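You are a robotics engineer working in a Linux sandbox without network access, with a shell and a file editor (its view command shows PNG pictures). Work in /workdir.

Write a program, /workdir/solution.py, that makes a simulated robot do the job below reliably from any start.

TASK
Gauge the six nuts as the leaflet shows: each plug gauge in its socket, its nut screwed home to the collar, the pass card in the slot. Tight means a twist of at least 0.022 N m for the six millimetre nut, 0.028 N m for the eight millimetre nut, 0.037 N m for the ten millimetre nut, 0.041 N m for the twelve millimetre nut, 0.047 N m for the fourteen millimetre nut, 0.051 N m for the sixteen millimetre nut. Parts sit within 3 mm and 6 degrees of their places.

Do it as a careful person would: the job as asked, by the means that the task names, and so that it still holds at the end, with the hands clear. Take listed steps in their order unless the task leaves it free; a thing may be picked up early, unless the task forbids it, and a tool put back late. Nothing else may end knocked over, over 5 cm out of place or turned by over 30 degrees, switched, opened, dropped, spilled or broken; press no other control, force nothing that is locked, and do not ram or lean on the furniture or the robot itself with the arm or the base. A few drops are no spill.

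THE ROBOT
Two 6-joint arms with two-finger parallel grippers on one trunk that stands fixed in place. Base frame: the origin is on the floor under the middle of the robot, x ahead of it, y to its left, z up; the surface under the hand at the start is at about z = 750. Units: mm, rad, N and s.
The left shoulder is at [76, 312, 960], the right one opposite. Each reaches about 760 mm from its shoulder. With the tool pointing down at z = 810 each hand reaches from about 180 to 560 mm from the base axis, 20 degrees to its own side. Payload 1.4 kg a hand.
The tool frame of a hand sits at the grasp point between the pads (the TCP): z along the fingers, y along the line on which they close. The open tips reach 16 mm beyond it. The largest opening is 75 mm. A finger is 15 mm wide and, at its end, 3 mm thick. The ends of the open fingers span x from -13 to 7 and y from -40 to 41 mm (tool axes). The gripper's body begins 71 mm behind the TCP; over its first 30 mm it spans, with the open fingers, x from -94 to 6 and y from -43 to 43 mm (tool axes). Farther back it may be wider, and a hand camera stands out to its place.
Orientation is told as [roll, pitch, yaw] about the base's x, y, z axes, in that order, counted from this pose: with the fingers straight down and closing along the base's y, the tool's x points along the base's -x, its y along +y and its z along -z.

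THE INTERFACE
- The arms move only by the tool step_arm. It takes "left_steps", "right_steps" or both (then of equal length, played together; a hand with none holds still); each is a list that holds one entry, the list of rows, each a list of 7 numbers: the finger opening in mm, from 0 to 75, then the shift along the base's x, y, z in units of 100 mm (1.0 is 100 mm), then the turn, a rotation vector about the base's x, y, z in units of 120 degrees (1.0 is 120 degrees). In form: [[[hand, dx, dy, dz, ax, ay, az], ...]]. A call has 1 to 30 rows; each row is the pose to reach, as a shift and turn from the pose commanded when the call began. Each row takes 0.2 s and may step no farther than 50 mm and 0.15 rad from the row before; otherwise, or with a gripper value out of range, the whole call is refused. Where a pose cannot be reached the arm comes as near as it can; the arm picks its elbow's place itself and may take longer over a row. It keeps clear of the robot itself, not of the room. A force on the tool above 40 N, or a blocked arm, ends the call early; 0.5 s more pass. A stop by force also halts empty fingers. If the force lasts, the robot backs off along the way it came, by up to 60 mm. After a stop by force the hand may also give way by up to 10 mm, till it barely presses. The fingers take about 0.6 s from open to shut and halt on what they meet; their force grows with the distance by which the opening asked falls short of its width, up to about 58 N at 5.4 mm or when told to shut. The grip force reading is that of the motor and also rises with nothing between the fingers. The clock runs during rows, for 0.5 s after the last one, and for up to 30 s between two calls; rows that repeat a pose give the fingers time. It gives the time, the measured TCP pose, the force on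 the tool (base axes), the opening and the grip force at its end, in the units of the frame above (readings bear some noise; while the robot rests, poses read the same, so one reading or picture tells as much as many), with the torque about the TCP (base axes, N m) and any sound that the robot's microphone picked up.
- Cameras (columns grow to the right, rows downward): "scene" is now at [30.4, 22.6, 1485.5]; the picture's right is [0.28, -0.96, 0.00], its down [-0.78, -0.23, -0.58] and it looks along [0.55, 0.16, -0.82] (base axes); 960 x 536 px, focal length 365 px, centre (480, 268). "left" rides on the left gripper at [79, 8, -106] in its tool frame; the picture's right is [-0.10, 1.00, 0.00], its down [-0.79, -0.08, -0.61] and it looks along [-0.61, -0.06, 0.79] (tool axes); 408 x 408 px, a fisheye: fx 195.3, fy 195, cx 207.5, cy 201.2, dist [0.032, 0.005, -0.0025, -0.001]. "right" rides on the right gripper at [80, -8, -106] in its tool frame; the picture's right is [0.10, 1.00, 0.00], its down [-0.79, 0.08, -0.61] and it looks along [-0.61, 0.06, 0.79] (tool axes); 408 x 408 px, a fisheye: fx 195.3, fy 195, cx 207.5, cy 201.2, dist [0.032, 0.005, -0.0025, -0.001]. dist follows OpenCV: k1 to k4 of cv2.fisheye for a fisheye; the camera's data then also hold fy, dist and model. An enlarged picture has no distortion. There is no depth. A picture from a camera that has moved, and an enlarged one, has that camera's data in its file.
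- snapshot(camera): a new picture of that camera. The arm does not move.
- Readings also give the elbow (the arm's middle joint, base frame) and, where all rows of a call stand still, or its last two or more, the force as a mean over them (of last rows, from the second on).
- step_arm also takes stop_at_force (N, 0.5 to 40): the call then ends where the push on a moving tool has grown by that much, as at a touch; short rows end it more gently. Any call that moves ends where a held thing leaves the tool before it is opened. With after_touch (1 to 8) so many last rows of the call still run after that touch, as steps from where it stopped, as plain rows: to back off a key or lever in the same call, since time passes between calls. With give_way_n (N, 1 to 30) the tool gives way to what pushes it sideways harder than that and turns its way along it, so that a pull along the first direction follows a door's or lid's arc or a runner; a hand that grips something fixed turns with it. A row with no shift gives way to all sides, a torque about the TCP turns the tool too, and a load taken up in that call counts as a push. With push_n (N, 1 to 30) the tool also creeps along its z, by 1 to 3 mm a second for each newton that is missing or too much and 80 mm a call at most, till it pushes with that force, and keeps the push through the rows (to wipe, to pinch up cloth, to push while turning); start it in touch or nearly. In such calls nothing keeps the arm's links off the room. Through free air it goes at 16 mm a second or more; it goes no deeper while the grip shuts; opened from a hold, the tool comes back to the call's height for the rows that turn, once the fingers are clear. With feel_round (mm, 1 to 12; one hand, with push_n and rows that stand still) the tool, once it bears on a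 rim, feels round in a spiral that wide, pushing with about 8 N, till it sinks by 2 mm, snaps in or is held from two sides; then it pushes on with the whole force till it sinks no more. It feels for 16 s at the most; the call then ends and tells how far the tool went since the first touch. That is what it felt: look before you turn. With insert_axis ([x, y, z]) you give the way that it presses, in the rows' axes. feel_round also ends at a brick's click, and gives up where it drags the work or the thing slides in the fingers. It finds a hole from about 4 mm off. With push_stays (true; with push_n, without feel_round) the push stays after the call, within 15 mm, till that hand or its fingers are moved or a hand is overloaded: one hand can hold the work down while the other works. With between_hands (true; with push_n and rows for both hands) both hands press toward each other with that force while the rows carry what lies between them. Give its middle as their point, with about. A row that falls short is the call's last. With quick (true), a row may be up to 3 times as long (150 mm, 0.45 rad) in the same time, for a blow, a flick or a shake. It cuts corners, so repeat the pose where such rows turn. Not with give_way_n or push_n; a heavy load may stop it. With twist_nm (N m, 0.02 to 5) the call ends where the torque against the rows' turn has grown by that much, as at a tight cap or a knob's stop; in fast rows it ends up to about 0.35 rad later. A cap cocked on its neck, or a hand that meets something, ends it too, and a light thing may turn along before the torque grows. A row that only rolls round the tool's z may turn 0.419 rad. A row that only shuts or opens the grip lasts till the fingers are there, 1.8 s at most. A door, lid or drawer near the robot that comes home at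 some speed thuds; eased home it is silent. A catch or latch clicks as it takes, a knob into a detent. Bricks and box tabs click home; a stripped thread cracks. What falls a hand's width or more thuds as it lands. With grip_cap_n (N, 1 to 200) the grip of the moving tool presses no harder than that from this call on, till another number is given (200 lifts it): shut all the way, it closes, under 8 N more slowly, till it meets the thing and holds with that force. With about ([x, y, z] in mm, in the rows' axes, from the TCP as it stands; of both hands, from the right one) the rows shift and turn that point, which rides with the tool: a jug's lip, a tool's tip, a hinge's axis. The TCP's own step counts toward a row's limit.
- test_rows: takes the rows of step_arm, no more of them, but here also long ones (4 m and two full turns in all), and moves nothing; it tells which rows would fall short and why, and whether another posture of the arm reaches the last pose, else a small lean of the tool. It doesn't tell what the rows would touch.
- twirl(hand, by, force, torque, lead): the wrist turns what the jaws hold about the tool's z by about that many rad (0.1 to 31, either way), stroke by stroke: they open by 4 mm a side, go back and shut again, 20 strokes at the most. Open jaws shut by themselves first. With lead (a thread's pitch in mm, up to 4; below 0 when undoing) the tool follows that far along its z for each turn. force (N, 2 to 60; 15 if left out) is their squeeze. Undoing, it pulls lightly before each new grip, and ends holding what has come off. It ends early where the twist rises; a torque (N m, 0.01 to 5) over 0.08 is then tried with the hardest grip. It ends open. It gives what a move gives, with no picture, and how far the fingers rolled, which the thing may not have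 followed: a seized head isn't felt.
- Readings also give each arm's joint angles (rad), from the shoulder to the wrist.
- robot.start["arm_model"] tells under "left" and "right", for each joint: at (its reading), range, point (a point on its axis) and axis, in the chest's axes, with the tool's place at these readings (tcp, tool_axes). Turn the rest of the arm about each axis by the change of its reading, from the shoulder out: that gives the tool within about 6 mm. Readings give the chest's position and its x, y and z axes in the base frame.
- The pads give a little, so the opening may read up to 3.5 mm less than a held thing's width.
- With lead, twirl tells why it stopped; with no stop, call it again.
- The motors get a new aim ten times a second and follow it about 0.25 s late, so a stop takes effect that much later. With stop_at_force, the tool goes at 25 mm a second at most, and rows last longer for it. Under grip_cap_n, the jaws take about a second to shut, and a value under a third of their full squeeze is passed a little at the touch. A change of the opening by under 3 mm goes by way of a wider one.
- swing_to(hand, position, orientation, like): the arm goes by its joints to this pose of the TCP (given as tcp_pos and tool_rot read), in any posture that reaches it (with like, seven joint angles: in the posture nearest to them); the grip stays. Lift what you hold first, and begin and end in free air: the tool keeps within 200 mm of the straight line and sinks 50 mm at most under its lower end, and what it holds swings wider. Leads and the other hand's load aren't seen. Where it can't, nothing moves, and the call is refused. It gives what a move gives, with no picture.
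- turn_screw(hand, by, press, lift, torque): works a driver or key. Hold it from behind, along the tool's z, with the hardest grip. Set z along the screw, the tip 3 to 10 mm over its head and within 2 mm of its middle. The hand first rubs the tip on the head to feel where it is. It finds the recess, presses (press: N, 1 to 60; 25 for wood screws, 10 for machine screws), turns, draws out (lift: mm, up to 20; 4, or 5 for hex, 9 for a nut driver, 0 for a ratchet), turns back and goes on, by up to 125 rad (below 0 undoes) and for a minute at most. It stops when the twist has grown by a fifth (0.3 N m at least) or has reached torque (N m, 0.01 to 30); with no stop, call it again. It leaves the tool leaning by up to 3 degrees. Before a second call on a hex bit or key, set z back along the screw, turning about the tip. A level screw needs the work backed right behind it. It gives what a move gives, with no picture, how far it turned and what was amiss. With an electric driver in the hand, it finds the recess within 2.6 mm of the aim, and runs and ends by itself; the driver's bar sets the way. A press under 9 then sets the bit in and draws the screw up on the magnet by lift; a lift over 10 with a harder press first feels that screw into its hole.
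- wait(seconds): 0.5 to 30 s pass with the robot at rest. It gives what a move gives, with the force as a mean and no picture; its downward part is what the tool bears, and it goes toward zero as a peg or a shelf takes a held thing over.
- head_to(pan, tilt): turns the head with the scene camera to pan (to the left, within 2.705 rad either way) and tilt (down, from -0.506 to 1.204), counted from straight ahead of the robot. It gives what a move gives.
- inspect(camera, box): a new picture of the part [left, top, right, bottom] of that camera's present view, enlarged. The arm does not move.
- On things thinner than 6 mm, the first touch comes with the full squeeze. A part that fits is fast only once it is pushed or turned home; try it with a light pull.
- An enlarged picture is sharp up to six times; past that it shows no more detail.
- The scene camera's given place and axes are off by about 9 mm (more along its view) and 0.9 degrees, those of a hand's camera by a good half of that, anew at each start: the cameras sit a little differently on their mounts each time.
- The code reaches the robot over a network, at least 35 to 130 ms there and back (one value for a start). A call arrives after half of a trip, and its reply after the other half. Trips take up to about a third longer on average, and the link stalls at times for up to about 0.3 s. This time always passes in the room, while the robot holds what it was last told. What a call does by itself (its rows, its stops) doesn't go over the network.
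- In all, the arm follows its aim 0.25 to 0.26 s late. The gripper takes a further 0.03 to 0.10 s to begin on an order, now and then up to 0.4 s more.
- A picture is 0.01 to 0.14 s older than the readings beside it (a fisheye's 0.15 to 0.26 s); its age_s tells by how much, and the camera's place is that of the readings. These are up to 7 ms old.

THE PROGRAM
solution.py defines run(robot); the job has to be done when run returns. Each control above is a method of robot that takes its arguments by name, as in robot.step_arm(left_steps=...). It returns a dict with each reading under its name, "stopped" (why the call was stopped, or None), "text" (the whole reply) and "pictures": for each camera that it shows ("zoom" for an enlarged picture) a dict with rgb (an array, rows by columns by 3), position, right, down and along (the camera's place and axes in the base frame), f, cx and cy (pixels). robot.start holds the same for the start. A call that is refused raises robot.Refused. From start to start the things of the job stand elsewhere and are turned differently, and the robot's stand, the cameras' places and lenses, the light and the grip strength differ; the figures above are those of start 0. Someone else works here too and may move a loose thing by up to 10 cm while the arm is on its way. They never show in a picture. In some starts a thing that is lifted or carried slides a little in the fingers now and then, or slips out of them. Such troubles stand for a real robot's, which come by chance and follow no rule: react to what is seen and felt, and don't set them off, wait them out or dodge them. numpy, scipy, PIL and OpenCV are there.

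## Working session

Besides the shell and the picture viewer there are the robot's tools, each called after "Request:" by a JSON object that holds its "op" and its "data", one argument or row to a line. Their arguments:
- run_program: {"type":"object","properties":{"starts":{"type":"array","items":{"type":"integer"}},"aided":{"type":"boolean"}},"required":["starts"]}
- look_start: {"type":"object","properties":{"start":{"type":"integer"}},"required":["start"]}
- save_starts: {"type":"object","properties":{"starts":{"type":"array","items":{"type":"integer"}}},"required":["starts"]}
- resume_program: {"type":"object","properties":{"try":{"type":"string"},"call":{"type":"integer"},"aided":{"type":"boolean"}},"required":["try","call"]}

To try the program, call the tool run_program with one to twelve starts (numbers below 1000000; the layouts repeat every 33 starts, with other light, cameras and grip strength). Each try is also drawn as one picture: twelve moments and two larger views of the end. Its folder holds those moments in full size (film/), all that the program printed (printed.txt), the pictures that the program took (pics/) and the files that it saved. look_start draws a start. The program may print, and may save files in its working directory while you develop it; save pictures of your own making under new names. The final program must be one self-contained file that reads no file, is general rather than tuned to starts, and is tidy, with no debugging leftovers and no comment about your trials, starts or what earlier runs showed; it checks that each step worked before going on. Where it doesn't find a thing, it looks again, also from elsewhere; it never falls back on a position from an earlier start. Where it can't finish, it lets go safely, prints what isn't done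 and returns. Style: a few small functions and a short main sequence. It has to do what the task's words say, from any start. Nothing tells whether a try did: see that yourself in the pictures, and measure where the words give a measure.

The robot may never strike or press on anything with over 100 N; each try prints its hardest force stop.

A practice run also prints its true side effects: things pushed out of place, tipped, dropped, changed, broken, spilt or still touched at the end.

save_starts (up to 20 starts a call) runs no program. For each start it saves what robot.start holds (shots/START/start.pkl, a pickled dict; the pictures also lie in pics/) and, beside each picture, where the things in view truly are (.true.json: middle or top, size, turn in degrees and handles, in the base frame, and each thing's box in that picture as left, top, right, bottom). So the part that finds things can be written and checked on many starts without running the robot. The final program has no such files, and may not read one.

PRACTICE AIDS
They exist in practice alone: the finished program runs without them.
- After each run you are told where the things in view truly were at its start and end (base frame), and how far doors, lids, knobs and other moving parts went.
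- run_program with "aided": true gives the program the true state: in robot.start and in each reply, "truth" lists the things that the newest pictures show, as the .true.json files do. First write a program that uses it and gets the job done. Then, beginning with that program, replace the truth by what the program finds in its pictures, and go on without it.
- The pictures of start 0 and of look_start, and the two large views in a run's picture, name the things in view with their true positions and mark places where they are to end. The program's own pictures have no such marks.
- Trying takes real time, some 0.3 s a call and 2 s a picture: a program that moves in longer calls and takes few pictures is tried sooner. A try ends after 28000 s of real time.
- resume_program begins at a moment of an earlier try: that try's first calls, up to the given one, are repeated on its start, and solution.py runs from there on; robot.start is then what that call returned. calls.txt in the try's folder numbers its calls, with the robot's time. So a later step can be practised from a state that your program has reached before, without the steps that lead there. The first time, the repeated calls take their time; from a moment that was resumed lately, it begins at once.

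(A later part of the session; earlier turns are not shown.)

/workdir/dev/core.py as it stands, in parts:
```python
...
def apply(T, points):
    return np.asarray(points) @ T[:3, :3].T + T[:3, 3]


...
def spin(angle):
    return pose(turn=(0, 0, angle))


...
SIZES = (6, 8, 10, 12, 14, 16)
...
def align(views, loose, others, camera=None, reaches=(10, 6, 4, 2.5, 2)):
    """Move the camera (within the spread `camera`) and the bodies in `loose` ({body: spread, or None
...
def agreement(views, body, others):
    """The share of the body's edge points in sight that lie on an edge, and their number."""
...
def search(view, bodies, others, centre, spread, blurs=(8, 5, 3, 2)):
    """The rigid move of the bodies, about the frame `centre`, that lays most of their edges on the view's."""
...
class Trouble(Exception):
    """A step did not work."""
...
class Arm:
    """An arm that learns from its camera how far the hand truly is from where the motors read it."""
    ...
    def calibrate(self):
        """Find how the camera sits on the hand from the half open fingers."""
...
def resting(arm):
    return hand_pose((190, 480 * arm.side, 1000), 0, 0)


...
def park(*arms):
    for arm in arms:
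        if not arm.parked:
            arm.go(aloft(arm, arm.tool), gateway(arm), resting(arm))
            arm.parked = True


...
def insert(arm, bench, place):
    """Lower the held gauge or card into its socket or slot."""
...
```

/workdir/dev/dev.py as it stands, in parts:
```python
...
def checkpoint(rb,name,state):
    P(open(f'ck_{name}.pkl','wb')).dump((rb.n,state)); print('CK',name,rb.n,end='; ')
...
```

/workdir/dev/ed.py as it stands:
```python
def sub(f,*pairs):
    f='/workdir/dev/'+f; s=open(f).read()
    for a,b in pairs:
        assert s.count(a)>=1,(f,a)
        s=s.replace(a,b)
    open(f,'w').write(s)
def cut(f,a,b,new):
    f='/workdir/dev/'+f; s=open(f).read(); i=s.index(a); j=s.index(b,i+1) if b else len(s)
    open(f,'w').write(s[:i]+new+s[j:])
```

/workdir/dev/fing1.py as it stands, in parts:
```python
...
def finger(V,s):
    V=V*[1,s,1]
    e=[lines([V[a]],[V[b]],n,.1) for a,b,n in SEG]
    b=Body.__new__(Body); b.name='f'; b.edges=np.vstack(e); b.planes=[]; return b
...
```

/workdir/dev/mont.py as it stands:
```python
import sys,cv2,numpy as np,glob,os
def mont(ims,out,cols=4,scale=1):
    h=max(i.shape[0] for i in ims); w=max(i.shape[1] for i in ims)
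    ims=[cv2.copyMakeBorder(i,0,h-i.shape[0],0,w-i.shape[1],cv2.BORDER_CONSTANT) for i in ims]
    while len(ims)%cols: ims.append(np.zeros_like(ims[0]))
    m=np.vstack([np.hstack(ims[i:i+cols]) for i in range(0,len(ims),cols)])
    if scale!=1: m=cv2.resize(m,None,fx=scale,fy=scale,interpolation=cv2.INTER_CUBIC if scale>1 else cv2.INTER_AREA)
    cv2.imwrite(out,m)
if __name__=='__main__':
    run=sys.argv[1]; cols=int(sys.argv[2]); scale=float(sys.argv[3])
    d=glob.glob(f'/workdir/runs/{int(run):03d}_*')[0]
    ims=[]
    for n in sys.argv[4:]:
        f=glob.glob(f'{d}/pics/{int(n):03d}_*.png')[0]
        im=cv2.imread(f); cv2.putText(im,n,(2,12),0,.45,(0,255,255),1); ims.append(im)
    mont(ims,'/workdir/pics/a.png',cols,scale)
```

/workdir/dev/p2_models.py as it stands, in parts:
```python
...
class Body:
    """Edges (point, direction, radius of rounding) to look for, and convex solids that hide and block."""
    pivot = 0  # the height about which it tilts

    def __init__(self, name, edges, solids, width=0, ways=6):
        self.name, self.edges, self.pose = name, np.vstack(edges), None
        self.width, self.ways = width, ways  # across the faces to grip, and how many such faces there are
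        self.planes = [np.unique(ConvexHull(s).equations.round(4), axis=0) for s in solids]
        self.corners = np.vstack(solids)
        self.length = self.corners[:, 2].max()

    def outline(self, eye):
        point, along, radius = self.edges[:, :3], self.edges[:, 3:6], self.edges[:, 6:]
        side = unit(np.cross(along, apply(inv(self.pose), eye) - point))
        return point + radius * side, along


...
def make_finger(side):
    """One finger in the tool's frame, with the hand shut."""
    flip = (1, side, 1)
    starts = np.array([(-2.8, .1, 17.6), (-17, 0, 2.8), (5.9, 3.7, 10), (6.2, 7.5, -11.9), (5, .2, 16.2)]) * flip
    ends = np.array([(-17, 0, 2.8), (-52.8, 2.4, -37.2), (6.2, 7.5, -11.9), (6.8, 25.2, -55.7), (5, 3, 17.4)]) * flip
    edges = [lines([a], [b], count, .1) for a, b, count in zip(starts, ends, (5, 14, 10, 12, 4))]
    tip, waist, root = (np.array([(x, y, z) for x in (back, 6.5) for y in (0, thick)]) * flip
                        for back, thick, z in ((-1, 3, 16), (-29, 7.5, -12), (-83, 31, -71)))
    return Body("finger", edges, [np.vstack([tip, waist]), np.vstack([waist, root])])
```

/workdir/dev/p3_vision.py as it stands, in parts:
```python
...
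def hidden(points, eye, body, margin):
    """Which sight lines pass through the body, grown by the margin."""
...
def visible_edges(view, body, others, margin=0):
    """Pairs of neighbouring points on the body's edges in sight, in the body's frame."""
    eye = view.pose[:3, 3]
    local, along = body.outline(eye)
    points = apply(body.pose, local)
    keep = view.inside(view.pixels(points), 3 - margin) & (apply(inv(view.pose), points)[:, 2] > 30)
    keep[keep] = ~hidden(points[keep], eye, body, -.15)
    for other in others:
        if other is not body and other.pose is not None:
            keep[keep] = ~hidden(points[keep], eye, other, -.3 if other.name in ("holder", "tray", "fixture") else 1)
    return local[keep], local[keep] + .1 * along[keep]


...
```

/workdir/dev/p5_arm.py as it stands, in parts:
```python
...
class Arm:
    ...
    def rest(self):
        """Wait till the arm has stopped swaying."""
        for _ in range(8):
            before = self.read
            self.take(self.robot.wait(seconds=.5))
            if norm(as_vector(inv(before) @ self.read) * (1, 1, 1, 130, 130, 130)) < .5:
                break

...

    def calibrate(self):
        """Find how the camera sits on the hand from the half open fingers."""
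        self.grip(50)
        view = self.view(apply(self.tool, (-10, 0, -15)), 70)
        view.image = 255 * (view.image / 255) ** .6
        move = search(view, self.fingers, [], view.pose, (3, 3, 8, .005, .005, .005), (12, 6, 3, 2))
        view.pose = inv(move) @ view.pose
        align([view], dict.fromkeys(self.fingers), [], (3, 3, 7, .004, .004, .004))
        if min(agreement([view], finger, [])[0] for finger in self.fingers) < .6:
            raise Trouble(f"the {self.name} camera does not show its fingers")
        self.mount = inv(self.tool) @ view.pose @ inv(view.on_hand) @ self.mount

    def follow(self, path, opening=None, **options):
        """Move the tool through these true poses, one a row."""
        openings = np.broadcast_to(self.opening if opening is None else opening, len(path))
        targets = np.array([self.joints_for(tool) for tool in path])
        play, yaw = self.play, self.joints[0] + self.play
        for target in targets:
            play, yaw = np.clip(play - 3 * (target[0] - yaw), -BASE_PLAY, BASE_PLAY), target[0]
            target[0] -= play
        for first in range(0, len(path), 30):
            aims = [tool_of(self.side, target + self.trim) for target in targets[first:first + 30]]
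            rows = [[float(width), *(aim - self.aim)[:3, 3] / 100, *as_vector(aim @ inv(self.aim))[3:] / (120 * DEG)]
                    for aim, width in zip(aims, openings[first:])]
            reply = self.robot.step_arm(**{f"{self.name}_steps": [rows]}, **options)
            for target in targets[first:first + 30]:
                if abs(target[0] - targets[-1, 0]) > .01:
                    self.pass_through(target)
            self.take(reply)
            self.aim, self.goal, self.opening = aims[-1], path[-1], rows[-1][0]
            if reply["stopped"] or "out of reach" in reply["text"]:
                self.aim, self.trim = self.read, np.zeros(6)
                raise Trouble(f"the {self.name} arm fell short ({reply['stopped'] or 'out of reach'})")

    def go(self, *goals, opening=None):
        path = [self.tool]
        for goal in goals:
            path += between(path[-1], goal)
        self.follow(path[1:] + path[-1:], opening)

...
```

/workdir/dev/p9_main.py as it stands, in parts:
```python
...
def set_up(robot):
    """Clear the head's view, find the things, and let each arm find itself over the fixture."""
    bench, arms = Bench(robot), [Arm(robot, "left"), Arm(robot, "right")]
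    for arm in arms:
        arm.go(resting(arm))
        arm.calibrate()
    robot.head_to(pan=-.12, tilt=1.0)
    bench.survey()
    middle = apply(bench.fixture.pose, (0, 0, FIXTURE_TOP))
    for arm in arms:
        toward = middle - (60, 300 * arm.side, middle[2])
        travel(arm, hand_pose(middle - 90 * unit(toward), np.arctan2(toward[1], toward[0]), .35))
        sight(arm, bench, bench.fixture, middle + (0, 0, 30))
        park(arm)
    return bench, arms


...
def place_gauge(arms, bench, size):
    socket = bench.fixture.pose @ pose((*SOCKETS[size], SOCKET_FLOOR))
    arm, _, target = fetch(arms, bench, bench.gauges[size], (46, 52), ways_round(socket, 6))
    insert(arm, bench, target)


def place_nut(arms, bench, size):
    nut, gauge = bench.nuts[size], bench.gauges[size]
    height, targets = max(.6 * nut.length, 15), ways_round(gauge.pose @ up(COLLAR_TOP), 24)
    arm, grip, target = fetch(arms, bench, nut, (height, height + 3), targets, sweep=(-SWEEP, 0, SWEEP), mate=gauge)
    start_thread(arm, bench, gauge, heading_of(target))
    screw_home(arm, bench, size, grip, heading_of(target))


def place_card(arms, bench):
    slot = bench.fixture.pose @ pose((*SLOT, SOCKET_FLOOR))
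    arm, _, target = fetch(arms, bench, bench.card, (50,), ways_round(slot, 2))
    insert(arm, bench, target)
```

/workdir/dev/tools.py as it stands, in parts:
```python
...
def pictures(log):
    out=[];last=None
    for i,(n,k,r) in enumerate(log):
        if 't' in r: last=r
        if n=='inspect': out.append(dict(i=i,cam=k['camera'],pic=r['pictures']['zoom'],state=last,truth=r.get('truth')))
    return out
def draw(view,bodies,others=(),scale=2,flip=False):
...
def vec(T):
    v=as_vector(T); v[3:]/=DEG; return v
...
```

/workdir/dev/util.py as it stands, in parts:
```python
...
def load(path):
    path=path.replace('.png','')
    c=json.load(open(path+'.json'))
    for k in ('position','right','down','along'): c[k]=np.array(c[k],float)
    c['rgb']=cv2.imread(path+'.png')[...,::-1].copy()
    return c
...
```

```bash
cd /workdir/dev; cat hooks.py dev.py tools.py vm.py t_pic.py ed.py build.sh
```

```text
"""Development logging: wraps functions of core."""
from dev import *
import traceback, functools
DBG=open('dbg.txt','w'); RB=[None]; PICS=[True]
def say(*a):
    print(RB[0].n,*a,file=DBG,flush=True)
def f1(v): return '['+' '.join('%.1f'%x for x in v)+']'
def miss(a,goal):
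    v=as_vector(a.tool@inv(goal)); return f1(np.r_[(a.tool-goal)[:3,3],v[3:]/DEG])
def tname(part):
    n=part.name
    if 'gauge' in n: return NAMES[int(n[1:].split()[0])]+' plug'
    if 'nut' in n: return WORDS[int(n[1:].split()[0])]+' milli'
    return 'pass card' if 'card' in n else n
def tru(part):
    for t in getattr(RB[0],'truth',[]):
        if t['name'].startswith(tname(part)) or (' ' not in part.name or 'card' in part.name) and tname(part) in t['name']: return f"true {t['centre']} yaw {t['yaw']} tilt {t.get('tilt')}"
    return ''
def hook(owner,name):
    def deco(f):
        orig=getattr(owner,name)
        @functools.wraps(orig)
        def g(*a,**k): return f(orig,*a,**k)
        setattr(owner,name,g)
    return deco
@hook(core,'sight')
def _(o,arm,bench,base,point,*a,**k):
    before=arm.tool; ih=arm.in_hand
    try: V=o(arm,bench,base,point,*a,**k)
    except Trouble as e: say('  sight FAILED',e); raise
    others=bench.things+arm.fingers
    say('  sight',arm.name[0],base.name,f1(vec(inv(before)@arm.tool)),'q%.2f'%agreement(V,base,others)[0])
    if PICS[0]:
        for i,v in enumerate(V): show(RB[0],v,[t for t in bench.things if t.pose is not None]+arm.fingers,others,'ab'[i])
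    return V
@hook(core,'refit')
def _(o,views,part,*a,**k):
    before=part.pose; q=o(views,part,*a,**k)
    say('    refit',part.name,'q%.2f'%q,f1(vec(up(-part.pivot)@inv(before)@part.pose@up(part.pivot))),'at',f1(apply(part.pose,(0,0,part.length/2))),tru(part)); return q
@hook(core.Arm,'settle')
def _(o,arm,goal,within,*a,**k):
    n=RB[0].n; r=o(arm,goal,within,*a,**k); say('  settle',RB[0].n-n,miss(arm,goal),'trim',f1(arm.trim*1e3)); return r
@hook(core.Arm,'grip')
def _(o,arm,*a,**k):
    b=arm.tool; o(arm,*a,**k); say('  grip',a,'gap',arm.gap,miss(arm,b))
@hook(core.Arm,'take')
def _(o,arm,reply):
    o(arm,reply)
    L=[l for l in reply['text'].split('\n') if not l.startswith(('t:','left_','right_','chest','head','left joints','right joints'))] if reply is not RB[0].start else []
    if L or reply.get('stopped'): say('  TEXT',reply.get('stopped'),L)
@hook(core,'rise')
def _(o,arm,h,*a,**k):
    g=up(h)@arm.tool; o(arm,h,*a,**k); say('  rise',round(h),miss(arm,g),'gap',arm.gap)
@hook(core,'lower')
def _(o,arm,goal,*a,**k):
    n=RB[0].n; r=o(arm,goal,*a,**k); say('  lower',RB[0].n-n,miss(arm,goal),'lag',f1((arm.aim-arm.read)[:3,3])); return r
@hook(core,'choose_grip')
def _(o,arms,bench,part,*a,**k):
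    r=o(arms,bench,part,*a,**k); g=r[2]
    say('PLAN',part.name,r[1].name,'lean %.0f merit %.0f'%(np.arctan2(g[0,2],-g[2,2])/DEG,r[0]),'t',r[1].reply['t']); return r
def session(main):
    def run(robot):
        rb=RB[0]=Log(robot); t0=time.time()
        try: main(rb)
        except Exception as e: say(traceback.format_exc()); print('EXC',rb.n,repr(e))
        finally: rb.save(); print('calls',rb.n,'real',round(time.time()-t0))
    return run
class Replay:
    """Feeds the logged replies of a run again."""
    Refused=Exception
    def __init__(s,run,start,first=0): s.log=loadlog(run,start); s.start=s.log[0][2]; s.n=0; s.first=first
    def __getattr__(s,n):
        def f(**k):
            s.n+=1; name,_,r=s.log[s.n-s.first]
            assert name==n,(s.n,name,n)
            if r.get('truth'): s.truth=r['truth']
            return r
        if n=='truth': return []
        return f
@hook(core,'stroke')
def _(o,arm,nut,arc,careful):
    gaps=[]; f=arm.follow
    def g(*a,**k): f(*a,**k); gaps.append((arm.gap,miss(arm,a[0][-1]),arm.reply[arm.name+'_torque'][2]))
    arm.follow=g
    try: r=o(arm,nut,arc,careful)
    finally: del arm.follow
    say('  stroke',int(careful),'start',gaps[0][1],'end',gaps[-1][1],[x[0] for x in gaps[1:]],[x[2] for x in gaps[1:]],r); return r
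for name in ('thread_left','is_caught'):
    @hook(core,name)
    def _(o,*a,name=name,**k):
        r=o(*a,**k); say(' ',name.upper(),round(float(r),2)); return r
import sys,os,copy; sys.path.insert(0,'/workdir/dev')
from tools import *
class Log:
    def __init__(s,robot): s.robot=robot; s.log=[('start',{},robot.start)]; s.start=robot.start; s.Refused=robot.Refused; s.n=0
    def __getattr__(s,n):
        def f(**k):
            s.n+=1
            r=getattr(s.robot,n)(**k); s.log.append((n,k,{a:b for a,b in r.items() if a!='pictures' or n in('inspect','snapshot')})); s.last=r
            if r.get('truth'): s.truth=r['truth']
            return r
        return f
    def save(s): pickle.dump(s.log,open('log.pkl','wb'))
class P(pickle.Pickler):
    def persistent_id(s,o): return 'robot' if isinstance(o,Log) else None
def checkpoint(rb,name,state):
    P(open(f'ck_{name}.pkl','wb')).dump((rb.n,state)); print('CK',name,rb.n,end='; ')
def restore(rb,run,name,start=None):
    u=pickle.Unpickler(open(rundir(run,start)+f'/ck_{name}.pkl','rb')); u.persistent_load=lambda k:rb
    rb.n,state=u.load(); return state
def show(rb,view,bodies,others,tag=''):
    im=draw(view,bodies,others,1.5,True); cv2.putText(im,f'{rb.n} {tag}',(2,14),0,.5,(0,255,255),1); cv2.imwrite(f'v{rb.n:04d}{tag}.jpg',im)
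def truth(rb,word):
    for t in rb.truth:
        if word in t['name']: return t
def fix(rb,b,arm,anchors,point,wide=False,loose={},half=45):
    point=np.array(point,float); others=b.things+arm.fingers; before=arm.tool; was={k:k.pose for k in loose}
    V=[arm.view(point-(0,0,45),105)]
    if not wide: V.append(arm.view(point,half))
    if wide: V[0].pose=inv(search(V[0],anchors,others,V[0].pose,[8,8,8,.05,.05,.05]))@V[0].pose
    align(V,dict.fromkeys(anchors),others,(6,6,6,.04,.04,.04))
    arm.learn(V[0].pose@inv(V[0].on_hand))
    was={k:k.pose for k in loose}
    if loose: align(V[-1:],loose,others)
    print(rb.n,'fix',vec(inv(before)@arm.tool),[round(float(agreement(V,a,others)[0]),2) for a in [anchors[0],*loose]],*[vec(inv(was[k])@k.pose) for k in loose])
    if arm.held in loose: arm.in_hand=inv(arm.tool)@arm.held.pose
    for i,v in enumerate(V): show(rb,v,anchors+list(loose)+arm.fingers,others,'ab'[i])
    return V
def rep(rb,arm,tag,goal):
    L=[l for l in arm.reply['text'].split('\n') if not l.startswith(('t:','left_','right_','chest','head','left joints','right joints'))]
    print(rb.n,tag,'miss',vec(pose(-goal[:3,3])@arm.tool@inv(goal)@pose(goal[:3,3])),'F',arm.force,'Mz',arm.reply[arm.name+'_torque'][2],'gap',arm.gap,arm.reply['stopped'] or '',L or '')
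def facing(a,T,off=0):
    rad=np.arctan2(T[1,3]-300*a.side,T[0,3]-60)+off
    return T@spin(np.round(wrap(rad-heading_of(T))/(60*DEG))*60*DEG)
import pickle, glob, time, cv2, numpy as np
import core
from core import *
from mont import mont
np.set_printoptions(precision=2, suppress=True, linewidth=200)
def rundir(run,start=None):
    return glob.glob(f'/workdir/runs/{run:03d}_start{start if start is not None else "*"}')[0]
def loadlog(run,start=None): return pickle.load(open(rundir(run,start)+'/log.pkl','rb'))
def pictures(log):
    out=[];last=None
    for i,(n,k,r) in enumerate(log):
        if 't' in r: last=r
        if n=='inspect': out.append(dict(i=i,cam=k['camera'],pic=r['pictures']['zoom'],state=last,truth=r.get('truth')))
    return out
def draw(view,bodies,others=(),scale=2,flip=False):
    im=cv2.resize(view.image[...,::-1].clip(0,255).astype(np.uint8),None,fx=scale,fy=scale,interpolation=cv2.INTER_CUBIC)
    for b in bodies:
        if b.pose is None: continue
        local,found,n,w=match_edges(view,b,others,3)
        px=view.pixels(apply(b.pose,local)); ok=(norm(px-found,axis=1)<1.2)&(w>0)
        for p,o in zip((px+.5)*scale-.5,ok):
            cv2.circle(im,(int(round(p[0]*16)),int(round(p[1]*16))),12,(0,255,0) if o else (255,0,255),-1,cv2.LINE_AA,4)
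    return im[::-1,::-1].copy() if flip else im
def vec(T):
    v=as_vector(T); v[3:]/=DEG; return v
NAMES=dict(zip(SIZES,('white','yellow','red','green','blue','purple')))
WORDS=dict(zip(SIZES,('six','eight','ten','twelve','fourteen','sixteen')))
import sys,glob,cv2
sys.path.insert(0,'/workdir/dev')
from mont import mont
run=int(sys.argv[1]); st=sys.argv[2]; cols=int(sys.argv[3]); scale=float(sys.argv[4])
fs=sorted(glob.glob(f'/workdir/runs/{run:03d}_start{st}/v*.jpg'))
if len(sys.argv)>5:
    if '-' in sys.argv[5]:
        lo,hi=map(int,sys.argv[5].split('-')); fs=[f for f in fs if lo<=int(f.split('/v')[-1][:4])<=hi]
    else: fs=[f for f in fs if str(int(f.split('/v')[-1][:4])) in sys.argv[5:]]
print(len(fs)); mont([cv2.imread(f) for f in fs],'/workdir/pics/a.png',cols,scale)
import sys
from tools import *
run,st=int(sys.argv[1]),int(sys.argv[2]); L=loadlog(run,st); off=int(sys.argv[5]) if len(sys.argv)>5 else 0
ims=[L[int(i)-off][2]['pictures'][list(L[int(i)-off][2]['pictures'])[0]]['rgb'][::-1,::-1,::-1].copy() for i in sys.argv[3].split(',')]
mont(ims,'/workdir/pics/a.png',min(4,len(ims)),float(sys.argv[4]))
def sub(f,*pairs):
    f='/workdir/dev/'+f; s=open(f).read()
    for a,b in pairs:
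        assert s.count(a)>=1,(f,a)
        s=s.replace(a,b)
    open(f,'w').write(s)
def cut(f,a,b,new):
    f='/workdir/dev/'+f; s=open(f).read(); i=s.index(a); j=s.index(b,i+1) if b else len(s)
    open(f,'w').write(s[:i]+new+s[j:])
#!/bin/bash
cd /workdir/dev; cat p[0-9]*_*.py > core.py
```

View /workdir/start0/pics/000_scene.png

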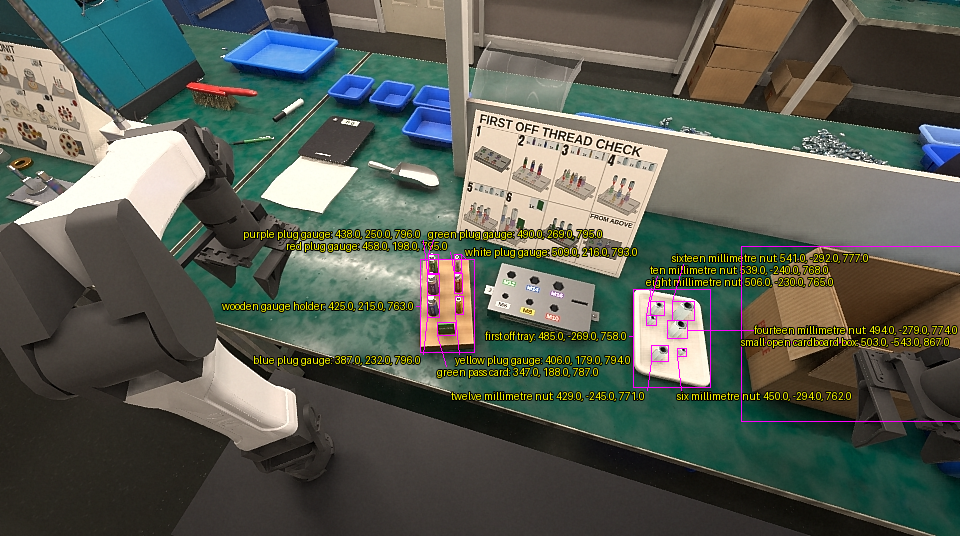

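```bash
cd /workdir; ls pics runs runs/015_start101; nproc; cat runs/015_start101/printed.txt | head -20; cat dev/fing1.py | head -80
```

```text
pics:
a.png
b.png
d0.png
d1.png
m0.png
m1.png
m2.png

runs:
001_start0
003_start0
004_start0
005_start33
005_start34
005_start35
005_start36
005_start37
005_start38
005_start39
005_start40
005_start41
005_start42
005_start43
005_start44
006_start36
006_start38
006_start41
006_start43
007_start0
008_start0
009_start0
010_start0
011_start66
011_start67
011_start68
011_start69
011_start70
011_start71
011_start72
011_start73
011_start74
011_start75
011_start76
011_start77
012_start101
012_start105
012_start108
012_start99
013_start105
013_start108
013_start99
014_start99
015_start100
015_start101
015_start102
015_start103
015_start105
015_start99

runs/015_start101:
calls.txt
dbg.txt
film
film.png
log.pkl
pics
printed.txt
solution.py
2
EXC 6 Trouble('the right camera does not show its fingers')
calls 6 real 12
import sys; sys.path.insert(0,'/workdir/dev')
from tools import *
import arm0
from kin1 import T
from scipy.optimize import least_squares
V0=np.array([(-2,0,16.9),(-15.3,0,3),(-52,2.4,-38),(7,3.65,10),(7.3,7.45,-12.2),(7.9,25.2,-55.7),(7,0,-55),(5.5,0,-15),(5,0.2,12),(5,3,12)],float)
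SEG=[(0,1,5),(1,2,14),(3,4,10),(4,5,12),(8,9,4)]
def finger(V,s):
    V=V*[1,s,1]
    e=[lines([V[a]],[V[b]],n,.1) for a,b,n in SEG]
    b=Body.__new__(Body); b.name='f'; b.edges=np.vstack(e); b.planes=[]; return b
def visible(V,s,g,eye):
    n=np.concatenate([[k]*n for k,(a,b,n) in enumerate(SEG)])
    inner=(eye[1]*s<g/2-3)
    return np.where(n<2,inner,True)
data=[]
for st in (36,38,41,43):
    log=loadlog(6,st)
    for h in ('left','right'):
        vs=[]
        for p in pictures(log):
            if p['cam']==h and log[p['i']][1]['box'][0]==135:
                v=View(p['pic']); v.image=cv2.GaussianBlur(np.float32((p['pic']['rgb']/255)**.6*255),(0,0),.7)
                v.nom=inv(T(arm0.pose(p['state'],h)))@v.pose; v.gap=p['state'][h+'_finger_gap']; vs.append(v)
        data.append((st,h,vs))
M=[]
for st,h,vs in data:
    xs=[]
    for v in vs[:2]+vs[4:]:
        if v.gap<40: continue
        v.pose=v.nom; B=[]
        for s in (1,-1):
            b=finger(V0,s); b.pose=pose((0,s*v.gap/2,0)); b.edges=b.edges[visible(V0,s,v.gap,v.pose[:3,3])]; B.append(b)
        m=search(v,B,[],v.pose,[4,4,7,.006,.006,.006],(10,6,3,2)); v.pose=inv(m)@v.pose
        align([v],dict.fromkeys(B),[],(4,4,7,.006,.006,.006))
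        xs.append(as_vector(inv(v.nom)@v.pose))
    print(st,h,np.array(xs)[:,:3].ravel()); M.append(np.median(xs,0))
M=np.array(M); V=V0.copy()
free=np.ones_like(V,bool); free[[6,7]]=False; free[8:,:2]=False
for reach in (12,8,5,3,2,2):
    obs=[]
    for k,(st,h,vs) in enumerate(data):
        for v in vs:
            v.pose=v.nom@nudge(M[k])
            for s in (1,-1):
                b=finger(V,s); pts=b.edges[:,:3]+(0,s*v.gap/2,0); px=v.pixels(pts)
                n=unit(v.pixels(pts+.1*b.edges[:,3:6])-px)[:,::-1]*(1,-1)
                ok=visible(V,s,v.gap,v.pose[:3,3])&v.inside(px)
                off,c=v.nearest_edges(px,n,reach)
                obs.append((k,v,s,px+off[:,None]*n,n,ok*(c>2)*c/(c+8)))
    def res(x):
        Vx=V0.copy(); Vx[free]+=x[:free.sum()]; Mx=x[free.sum():].reshape(-1,6)
        E={s:finger(Vx,s).edges[:,:3] for s in (1,-1)}; N=[inv(nudge(m)) for m in Mx]
        out=[((v.project(apply(N[k]@inv(v.nom),E[s]+(0,s*v.gap/2,0)))-f)*n).sum(1)*w for k,v,s,f,n,w in obs]
        return np.concatenate(out)
    x=solve(res,np.r_[(V-V0)[free],M.ravel()],np.r_[[3.]*free.sum(),np.tile([3,3,6,.005,.005,.005],8)],reach/4,2)
    V=V0.copy(); V[free]+=x[:free.sum()]; M=x[free.sum():].reshape(-1,6); r=res(x); print(reach,np.median(abs(r[r!=0])))
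print(V)
for (st,h,vs),m in zip(data,M): print(st,h,m[:3],m[3:]/DEG)
ims=[]
for k in (0,3):
  for v in data[k][2][:3]:
    v.pose=v.nom@nudge(M[k]); B=[]
    for s in (1,-1):
        b=finger(V,s); b.pose=pose((0,s*v.gap/2,0)); b.edges=b.edges[visible(V,s,v.gap,v.pose[:3,3])]; B.append(b)
    ims.append(draw(v,B,scale=1.3,flip=True))
mont(ims,'/workdir/pics/a.png',3)
for k,(st,h,vs) in enumerate(data):
    o=[]
    for v in vs:
        v.pose=v.nom@nudge(M[k]); ref=inv(v.pose)[:3,3]; B=[]
        for s in (1,-1):
            b=finger(V,s); b.pose=pose((0,s*v.gap/2,0)); b.edges=b.edges[visible(V,s,v.gap,v.pose[:3,3])]; B.append(b)
        v.pose=v.nom
        m=search(v,B,[],v.pose,[3,3,8,.005,.005,.005],(12,6,3,2)); v.pose=inv(m)@v.pose
        align([v],dict.fromkeys(B),[],(3,3,7,.004,.004,.004))
        o.append(f"{v.gap:.0f}:"+str((inv(v.pose)[:3,3]-ref).round(1)))
    print(st,h,*o)
```

```bash
cd /workdir/dev; ./build.sh; cat > t_cal.py <<'E'
import sys
from tools import *
import os
def cases():
    if os.path.exists('/tmp/cal.pkl'): return pickle.load(open('/tmp/cal.pkl','rb'))
    out=[]
    for d in sorted(glob.glob('/workdir/runs/01[1235]_start*')):
        log=pickle.load(open(d+'/log.pkl','rb'))
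        for p in pictures(log[:10]):
            if p['cam']!='scene': out.append((d.split('/')[-1],p['cam'],log[0][2],p['state'],p['pic']))
    pickle.dump(out,open('/tmp/cal.pkl','wb')); return out
class R:
    def __init__(s,start,state,pic): s.start=start; s.state=state; s.pic=pic
    def inspect(s,**k): return {'pictures':{'zoom':s.pic}}
    def __getattr__(s,n): return lambda **k:s.state
ims=[]
seen=set()
for name,h,start,state,pic in cases():
    key=(name.split('start')[1],h)
    if key in seen: continue
    seen.add(key)
    a=Arm(R(start,state,pic),h); V=[]
    ov=a.view
    def view(*x):
        v=ov(*x); V.append(v); return v
    a.view=view
    try: a.calibrate(); ok=''
    except Trouble as e: ok='FAIL'
    v=V[0]
    print(name,h,[('%.2f'%q,n) for q,n in (agreement([v],f,[]) for f in a.fingers)],vec(inv(a.camera)@a.mount@a.camera),ok)
    ims.append(draw(v,a.fingers,[],1,True))
mont(ims[int(sys.argv[1]):int(sys.argv[2])],'/workdir/pics/a.png',4,1)
E
python3 t_cal.py 24 32
```

```text
011_start66 left [('1.00', 14), ('1.00', 13)] [-0.42 -1.68  3.28 -0.17  0.46  0.32] 
011_start66 right [('1.00', 10), ('0.82', 17)] [-5.89 -2.19  1.97 -0.05 -0.06  0.45] 
011_start67 left [('1.00', 16), ('1.00', 9)] [ 7.45  1.82  5.   -0.1  -0.12 -0.02] 
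011_start67 right [('1.00', 16), ('1.00', 12)] [ 3.44 -2.02 -5.68 -0.01  0.34  0.03] 
011_start68 left [('1.00', 14), ('1.00', 16)] [-1.7   0.53 -6.3  -0.35 -0.16 -0.14] 
011_start68 right [('1.00', 15), ('0.92', 13)] [ 3.81 -4.85 -1.22  0.59 -0.04  0.25] 
011_start69 left [('1.00', 11), ('1.00', 13)] [-0.67  0.32  4.17 -0.   -0.4   0.  ] 
011_start69 right [('1.00', 11), ('1.00', 14)] [-2.45 -3.24  5.06  0.22  0.28  0.19] 
011_start70 left [('1.00', 12), ('1.00', 13)] [-2.7   1.77  5.8  -0.18  0.39  0.48] 
011_start70 right [('1.00', 11), ('0.93', 15)] [-3.18  2.75  0.03  0.25 -0.03  0.24] 
011_start71 left [('1.00', 16), ('1.00', 11)] [ 4.14  2.41 -1.75  0.64  0.02 -0.44] 
011_start71 right [('1.00', 12), ('1.00', 13)] [ 0.25 -5.35  6.83  0.28  0.02 -0.03] 
011_start72 left [('1.00', 12), ('1.00', 14)] [-1.46  2.64  0.18 -0.23  0.08  0.23] 
011_start72 right [('1.00', 12), ('1.00', 12)] [ 2.51  3.95  8.67  0.23 -0.08 -0.24] 
011_start73 left [('1.00', 11), ('1.00', 14)] [-1.9   3.43  1.52  0.14 -0.39 -0.2 ] 
011_start73 right [('1.00', 15), ('0.87', 15)] [  0.98   5.49 -10.92   0.53  -0.41  -0.5 ] 
011_start74 left [('1.00', 13), ('1.00', 14)] [-0.05 -3.61  0.09  0.03 -0.56 -0.34] 
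011_start74 right [('0.92', 13), ('0.94', 16)] [-2.46 -2.04 -1.76 -0.09 -0.15 -0.02] 
011_start75 left [('1.00', 10), ('1.00', 12)] [-2.84 -0.76 13.1   0.56 -0.01 -0.29] 
011_start75 right [('1.00', 13), ('1.00', 11)] [ 2.6  -1.79  4.75  0.18 -0.19 -0.3 ] 
011_start76 left [('1.00', 12), ('1.00', 14)] [-2.3  -1.87  4.27  0.49  0.23 -0.2 ] 
011_start76 right [('1.00', 16), ('0.83', 12)] [ 6.    0.09 -0.77  0.28 -0.12  0.14] 
011_start77 left [('1.00', 11), ('1.00', 17)] [-5.8  -3.4  -2.8   0.02 -0.57  0.11] 
011_start77 right [('0.92', 12), ('0.83', 12)] [-0.09  1.78  4.55 -0.19  0.34 -0.53] 
012_start101 left [('1.00', 13), ('1.00', 15)] [-2.49  0.89 -5.01  0.02  0.17 -0.28] 
012_start101 right [('0.54', 13), ('0.75', 16)] [-0. -0.  0. -0.  0. -0.] FAIL
012_start105 left [('1.00', 11), ('1.00', 15)] [-2.7  -0.23 -0.87 -0.05 -0.22 -0.67] 
012_start105 right [('1.00', 11), ('1.00', 16)] [-3.62 -3.01 -2.93 -0.15  0.05 -0.37] 
012_start108 left [('1.00', 12), ('0.93', 15)] [-2.76 -0.93 -3.28 -0.22 -0.13  0.06] 
012_start108 right [('1.00', 11), ('0.73', 15)] [-3.02 -3.63  2.58  0.19  0.07 -0.26] 
012_start99 left [('1.00', 13), ('1.00', 12)] [ 0.02  4.89  1.03  0.17  0.01 -0.41] 
012_start99 right [('1.00', 12), ('1.00', 16)] [-2.87 -4.81 -2.36 -0.65 -0.45 -0.16] 
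015_start100 left [('1.00', 14), ('1.00', 11)] [ 3.   -1.2   1.27  0.38  0.58 -0.01] 
015_start100 right [('1.00', 13), ('1.00', 14)] [-0.1  -6.14  0.62 -0.17 -0.06  0.07] 
015_start102 left [('1.00', 15), ('1.00', 11)] [ 3.66 -2.51  2.99  0.16  0.16 -0.41] 
015_start102 right [('1.00', 11), ('1.00', 17)] [-5.83 -2.41 -4.    0.3   0.19  0.38] 
015_start103 left [('1.00', 17), ('1.00', 15)] [  0.76  -0.53 -17.32  -0.27   0.42  -0.41] 
015_start103 right [('1.00', 14), ('1.00', 16)] [-0.02 -3.6  -4.8  -0.28 -0.56  0.14] 
```

View /workdir/pics/a.png

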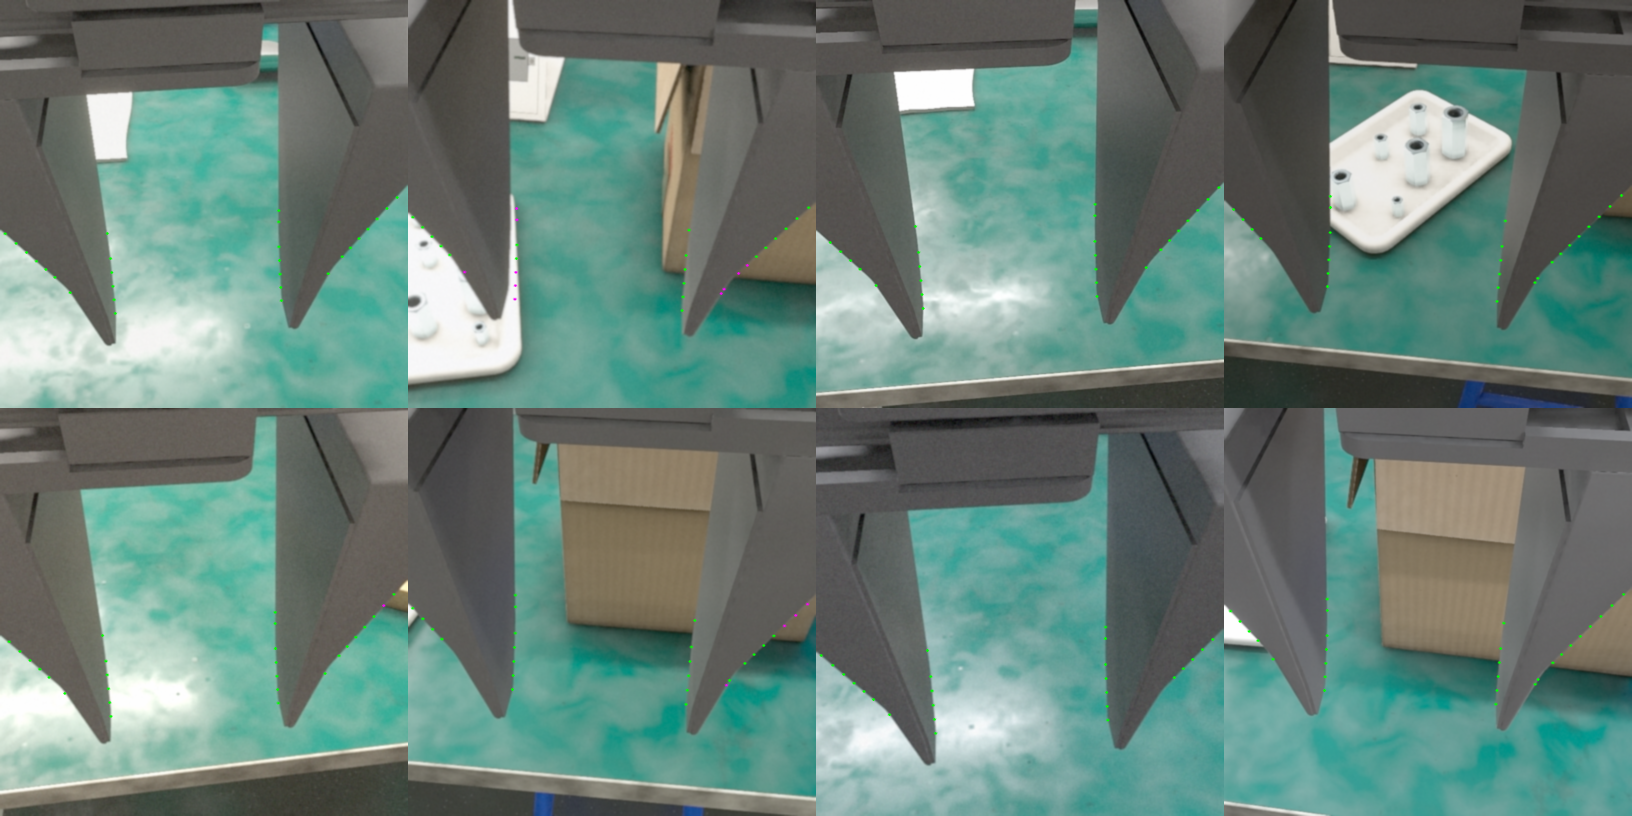

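```bash
cd /workdir/dev; python3 - <<'E'
from ed import *
sub('p2_models.py',('''    pivot = 0  # the height about which it tilts
''','''    pivot = 0  # the height about which it tilts
    skin = .15  # edges that lie no deeper in its own solids are in sight
'''),
('''    return Body("finger", edges, [np.vstack([tip, waist]), np.vstack([waist, root])])''',
'''    finger = Body("finger", edges, [np.vstack([tip, waist]), np.vstack([waist, root])])
    finger.skin = 20
    return finger'''))
sub('p3_vision.py',('hidden(points[keep], eye, body, -.15)','hidden(points[keep], eye, body, -body.skin)'))
E
./build.sh; python3 t_cal.py 24 32
```

```text
011_start66 left [('0.97', 39), ('1.00', 38)] [-0.13 -1.69  3.4  -0.09  0.34  0.3 ] 
011_start66 right [('1.00', 35), ('0.81', 42)] [-6.64 -2.86  2.47 -0.35  0.24  0.31] 
011_start67 left [('0.98', 41), ('1.00', 35)] [ 7.62  1.83  4.7  -0.15 -0.19 -0.11] 
011_start67 right [('0.90', 41), ('0.95', 38)] [ 3.4  -1.98 -5.28  0.19  0.35 -0.11] 
011_start68 left [('0.97', 39), ('1.00', 41)] [-2.07  0.65 -6.27 -0.27 -0.03 -0.23] 
011_start68 right [('1.00', 40), ('0.84', 38)] [ 3.8  -5.32 -0.48  0.47 -0.01  0.35] 
011_start69 left [('0.97', 37), ('1.00', 39)] [-1.21 -0.15  4.32 -0.2  -0.18 -0.01] 
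011_start69 right [('1.00', 37), ('0.92', 39)] [-2.56 -4.31  5.39 -0.24  0.32  0.04] 
011_start70 left [('0.97', 37), ('1.00', 38)] [-2.23  2.04  5.62 -0.12  0.23  0.74] 
011_start70 right [('1.00', 37), ('0.75', 40)] [-2.13  2.42  0.43  0.17 -0.4   0.54] 
011_start71 left [('0.95', 41), ('1.00', 37)] [ 3.06  0.58 -1.97 -0.29  0.47 -0.45] 
011_start71 right [('1.00', 37), ('1.00', 38)] [-0.03 -5.89  7.03 -0.01  0.13 -0.01] 
011_start72 left [('0.97', 38), ('1.00', 39)] [-1.77  2.19 -0.04 -0.56  0.21  0.15] 
011_start72 right [('1.00', 38), ('1.00', 37)] [ 3.73  2.71  8.53 -0.49 -0.57  0.19] 
011_start73 left [('0.97', 37), ('1.00', 39)] [-3.28  2.25  1.44 -0.53  0.17 -0.34] 
011_start73 right [('1.00', 40), ('0.85', 41)] [  0.92   4.44 -10.64   0.1   -0.39  -0.37] 
011_start74 left [('1.00', 38), ('0.97', 39)] [-0.38 -4.16  0.07 -0.23 -0.42 -0.33] 
011_start74 right [('0.97', 38), ('0.85', 41)] [-1.85 -1.5  -1.63  0.15 -0.37  0.2 ] 
011_start75 left [('1.00', 35), ('1.00', 37)] [-3.2  -1.44 13.12  0.18  0.18 -0.09] 
011_start75 right [('1.00', 38), ('1.00', 37)] [ 3.39 -2.15  4.92  0.03 -0.52 -0.23] 
011_start76 left [('1.00', 37), ('1.00', 38)] [-1.1  -2.21  4.52  0.4  -0.26 -0.05] 
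011_start76 right [('1.00', 41), ('0.89', 37)] [ 5.75 -0.   -0.61  0.33 -0.05  0.07] 
011_start77 left [('1.00', 36), ('1.00', 42)] [-6.28 -3.   -2.71  0.22 -0.39  0.05] 
011_start77 right [('0.97', 38), ('0.79', 38)] [ 2.2   1.16  4.64 -0.33 -0.59  0.25] 
012_start101 left [('0.97', 39), ('1.00', 40)] [-1.07  0.49 -5.29 -0.28 -0.3   0.36] 
012_start101 right [('1.00', 36), ('0.80', 40)] [-2.04 -0.64  3.55  0.36 -0.38  0.07] 
012_start105 left [('0.97', 37), ('1.00', 40)] [-2.92 -0.73 -0.75 -0.29 -0.12 -0.56] 
012_start105 right [('1.00', 37), ('0.93', 41)] [-2.95 -3.07 -2.88 -0.12 -0.2  -0.2 ] 
012_start108 left [('0.97', 38), ('0.95', 40)] [-3.4   0.19 -3.06  0.47  0.13  0.19] 
012_start108 right [('1.00', 37), ('0.95', 40)] [-2.34 -4.95  2.85 -0.41 -0.19  0.02] 
012_start99 left [('0.97', 39), ('1.00', 38)] [ 0.33  4.47  0.91 -0.06 -0.1  -0.28] 
012_start99 right [('1.00', 37), ('0.95', 41)] [-2.14 -3.39 -2.29  0.14 -0.73  0.01] 
015_start100 left [('0.97', 39), ('1.00', 36)] [ 3.47 -2.44  1.45 -0.29  0.45  0.26] 
015_start100 right [('1.00', 38), ('1.00', 39)] [-0.64 -6.32  0.86 -0.27  0.12 -0.32] 
015_start102 left [('1.00', 40), ('1.00', 36)] [ 4.53 -3.2   3.03 -0.18 -0.17 -0.19] 
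015_start102 right [('1.00', 37), ('0.90', 42)] [-4.43 -3.14 -4.27 -0.07 -0.32  0.67] 
015_start103 left [('0.95', 42), ('1.00', 40)] [  1.64  -0.1  -17.07  -0.03   0.09  -0.34] 
015_start103 right [('1.00', 39), ('0.85', 41)] [-0.79 -2.29 -4.73  0.35 -0.24  0.15] 
```

View /workdir/pics/a.png

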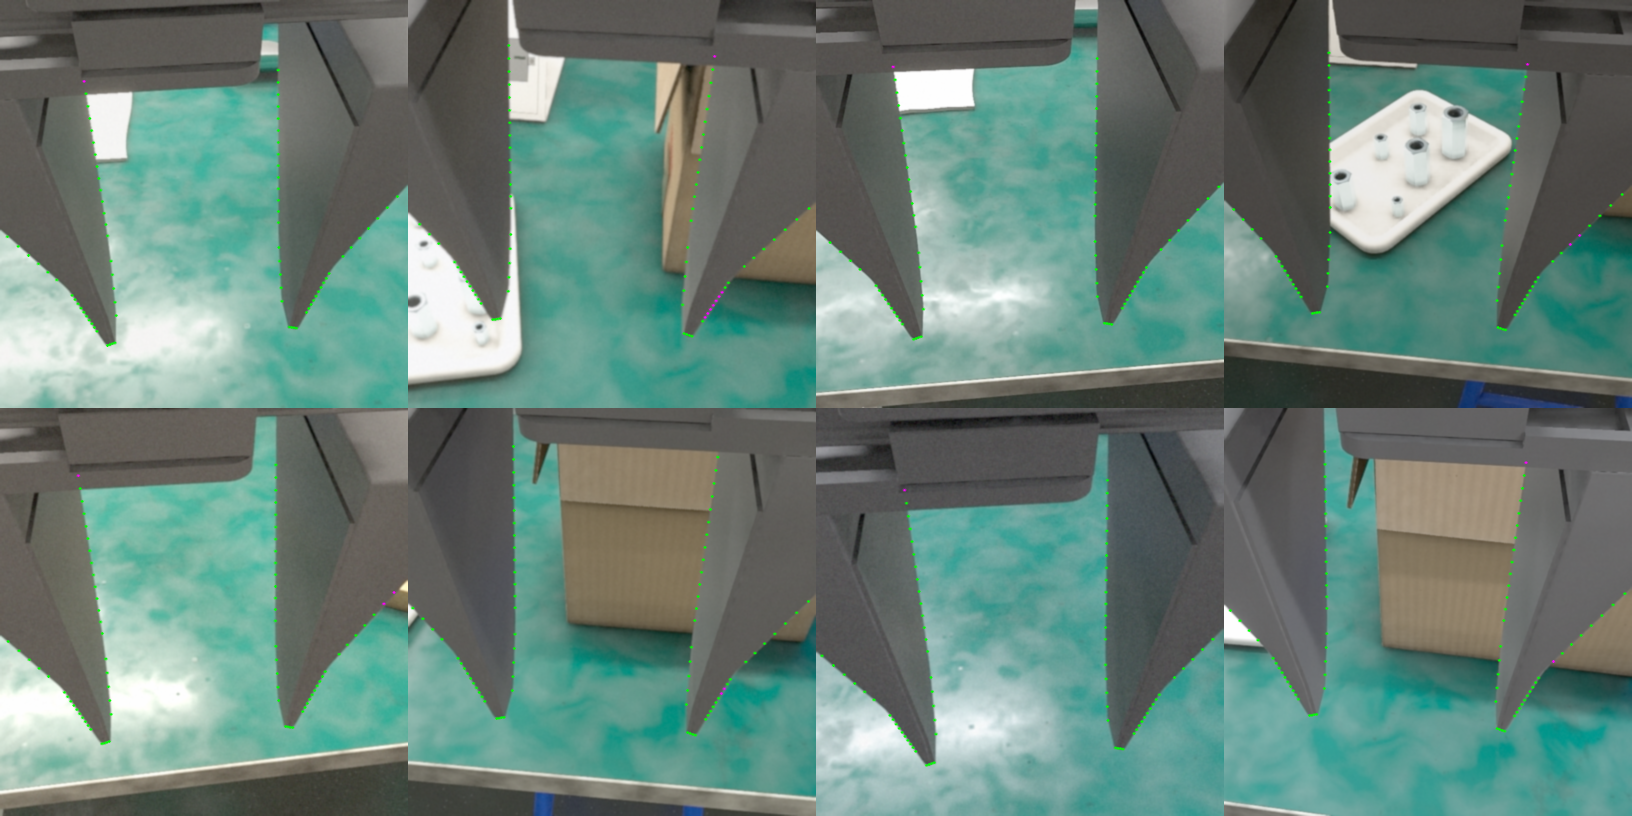

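```bash
cd /workdir/dev; python3 - <<'E'
from ed import *
cut('p5_arm.py','    def calibrate(self):','    def follow(','''    def calibrate(self):
        """Find how the camera sits on the hand from the half open fingers."""
        for opening, turn in ((50, 0), (58, .4), (44, -.4)):
            self.go(self.tool @ spin(turn), opening=opening)
            self.rest()
            view = self.view(apply(self.tool, (-10, 0, -15)), 70)
            view.image = 255 * (view.image / 255) ** .6
            move = search(view, self.fingers, [], view.pose, (3, 3, 8, .005, .005, .005), (12, 6, 3, 2))
            view.pose = inv(move) @ view.pose
            align([view], dict.fromkeys(self.fingers), [], (3, 3, 7, .004, .004, .004))
            if min(agreement([view], finger, [])[0] for finger in self.fingers) > .7:
                self.mount = inv(self.tool) @ view.pose @ inv(view.on_hand) @ self.mount
                return
        raise Trouble(f"the {self.name} camera does not show its fingers")

''')
sub('p9_main.py',("arm.go(resting(arm))\n","arm.go(resting(arm), opening=50)\n"))
E
cat >> hooks.py <<'E'
def slot(tag):
    k=0
    while True:
        try: os.mkdir(f'/tmp/slot_{tag}_{k}'); return k
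        except FileExistsError: k+=1
E
./build.sh; cat > ../solution.py <<'E'
import sys; sys.path.insert(0,'/workdir/dev')
from hooks import *
@session
def run(rb):
    size=SIZES[slot('a')%6]; print('size',size)
    bench,arms=core.set_up(rb); checkpoint(rb,'setup',(bench,arms))
    core.place_gauge(arms,bench,size); checkpoint(rb,f'g{size}',(bench,arms))
    core.place_nut(arms,bench,size); checkpoint(rb,f'n{size}',(bench,arms))
    core.place_card(arms,bench); core.park(*arms)
E
```

```text
(no output)
```

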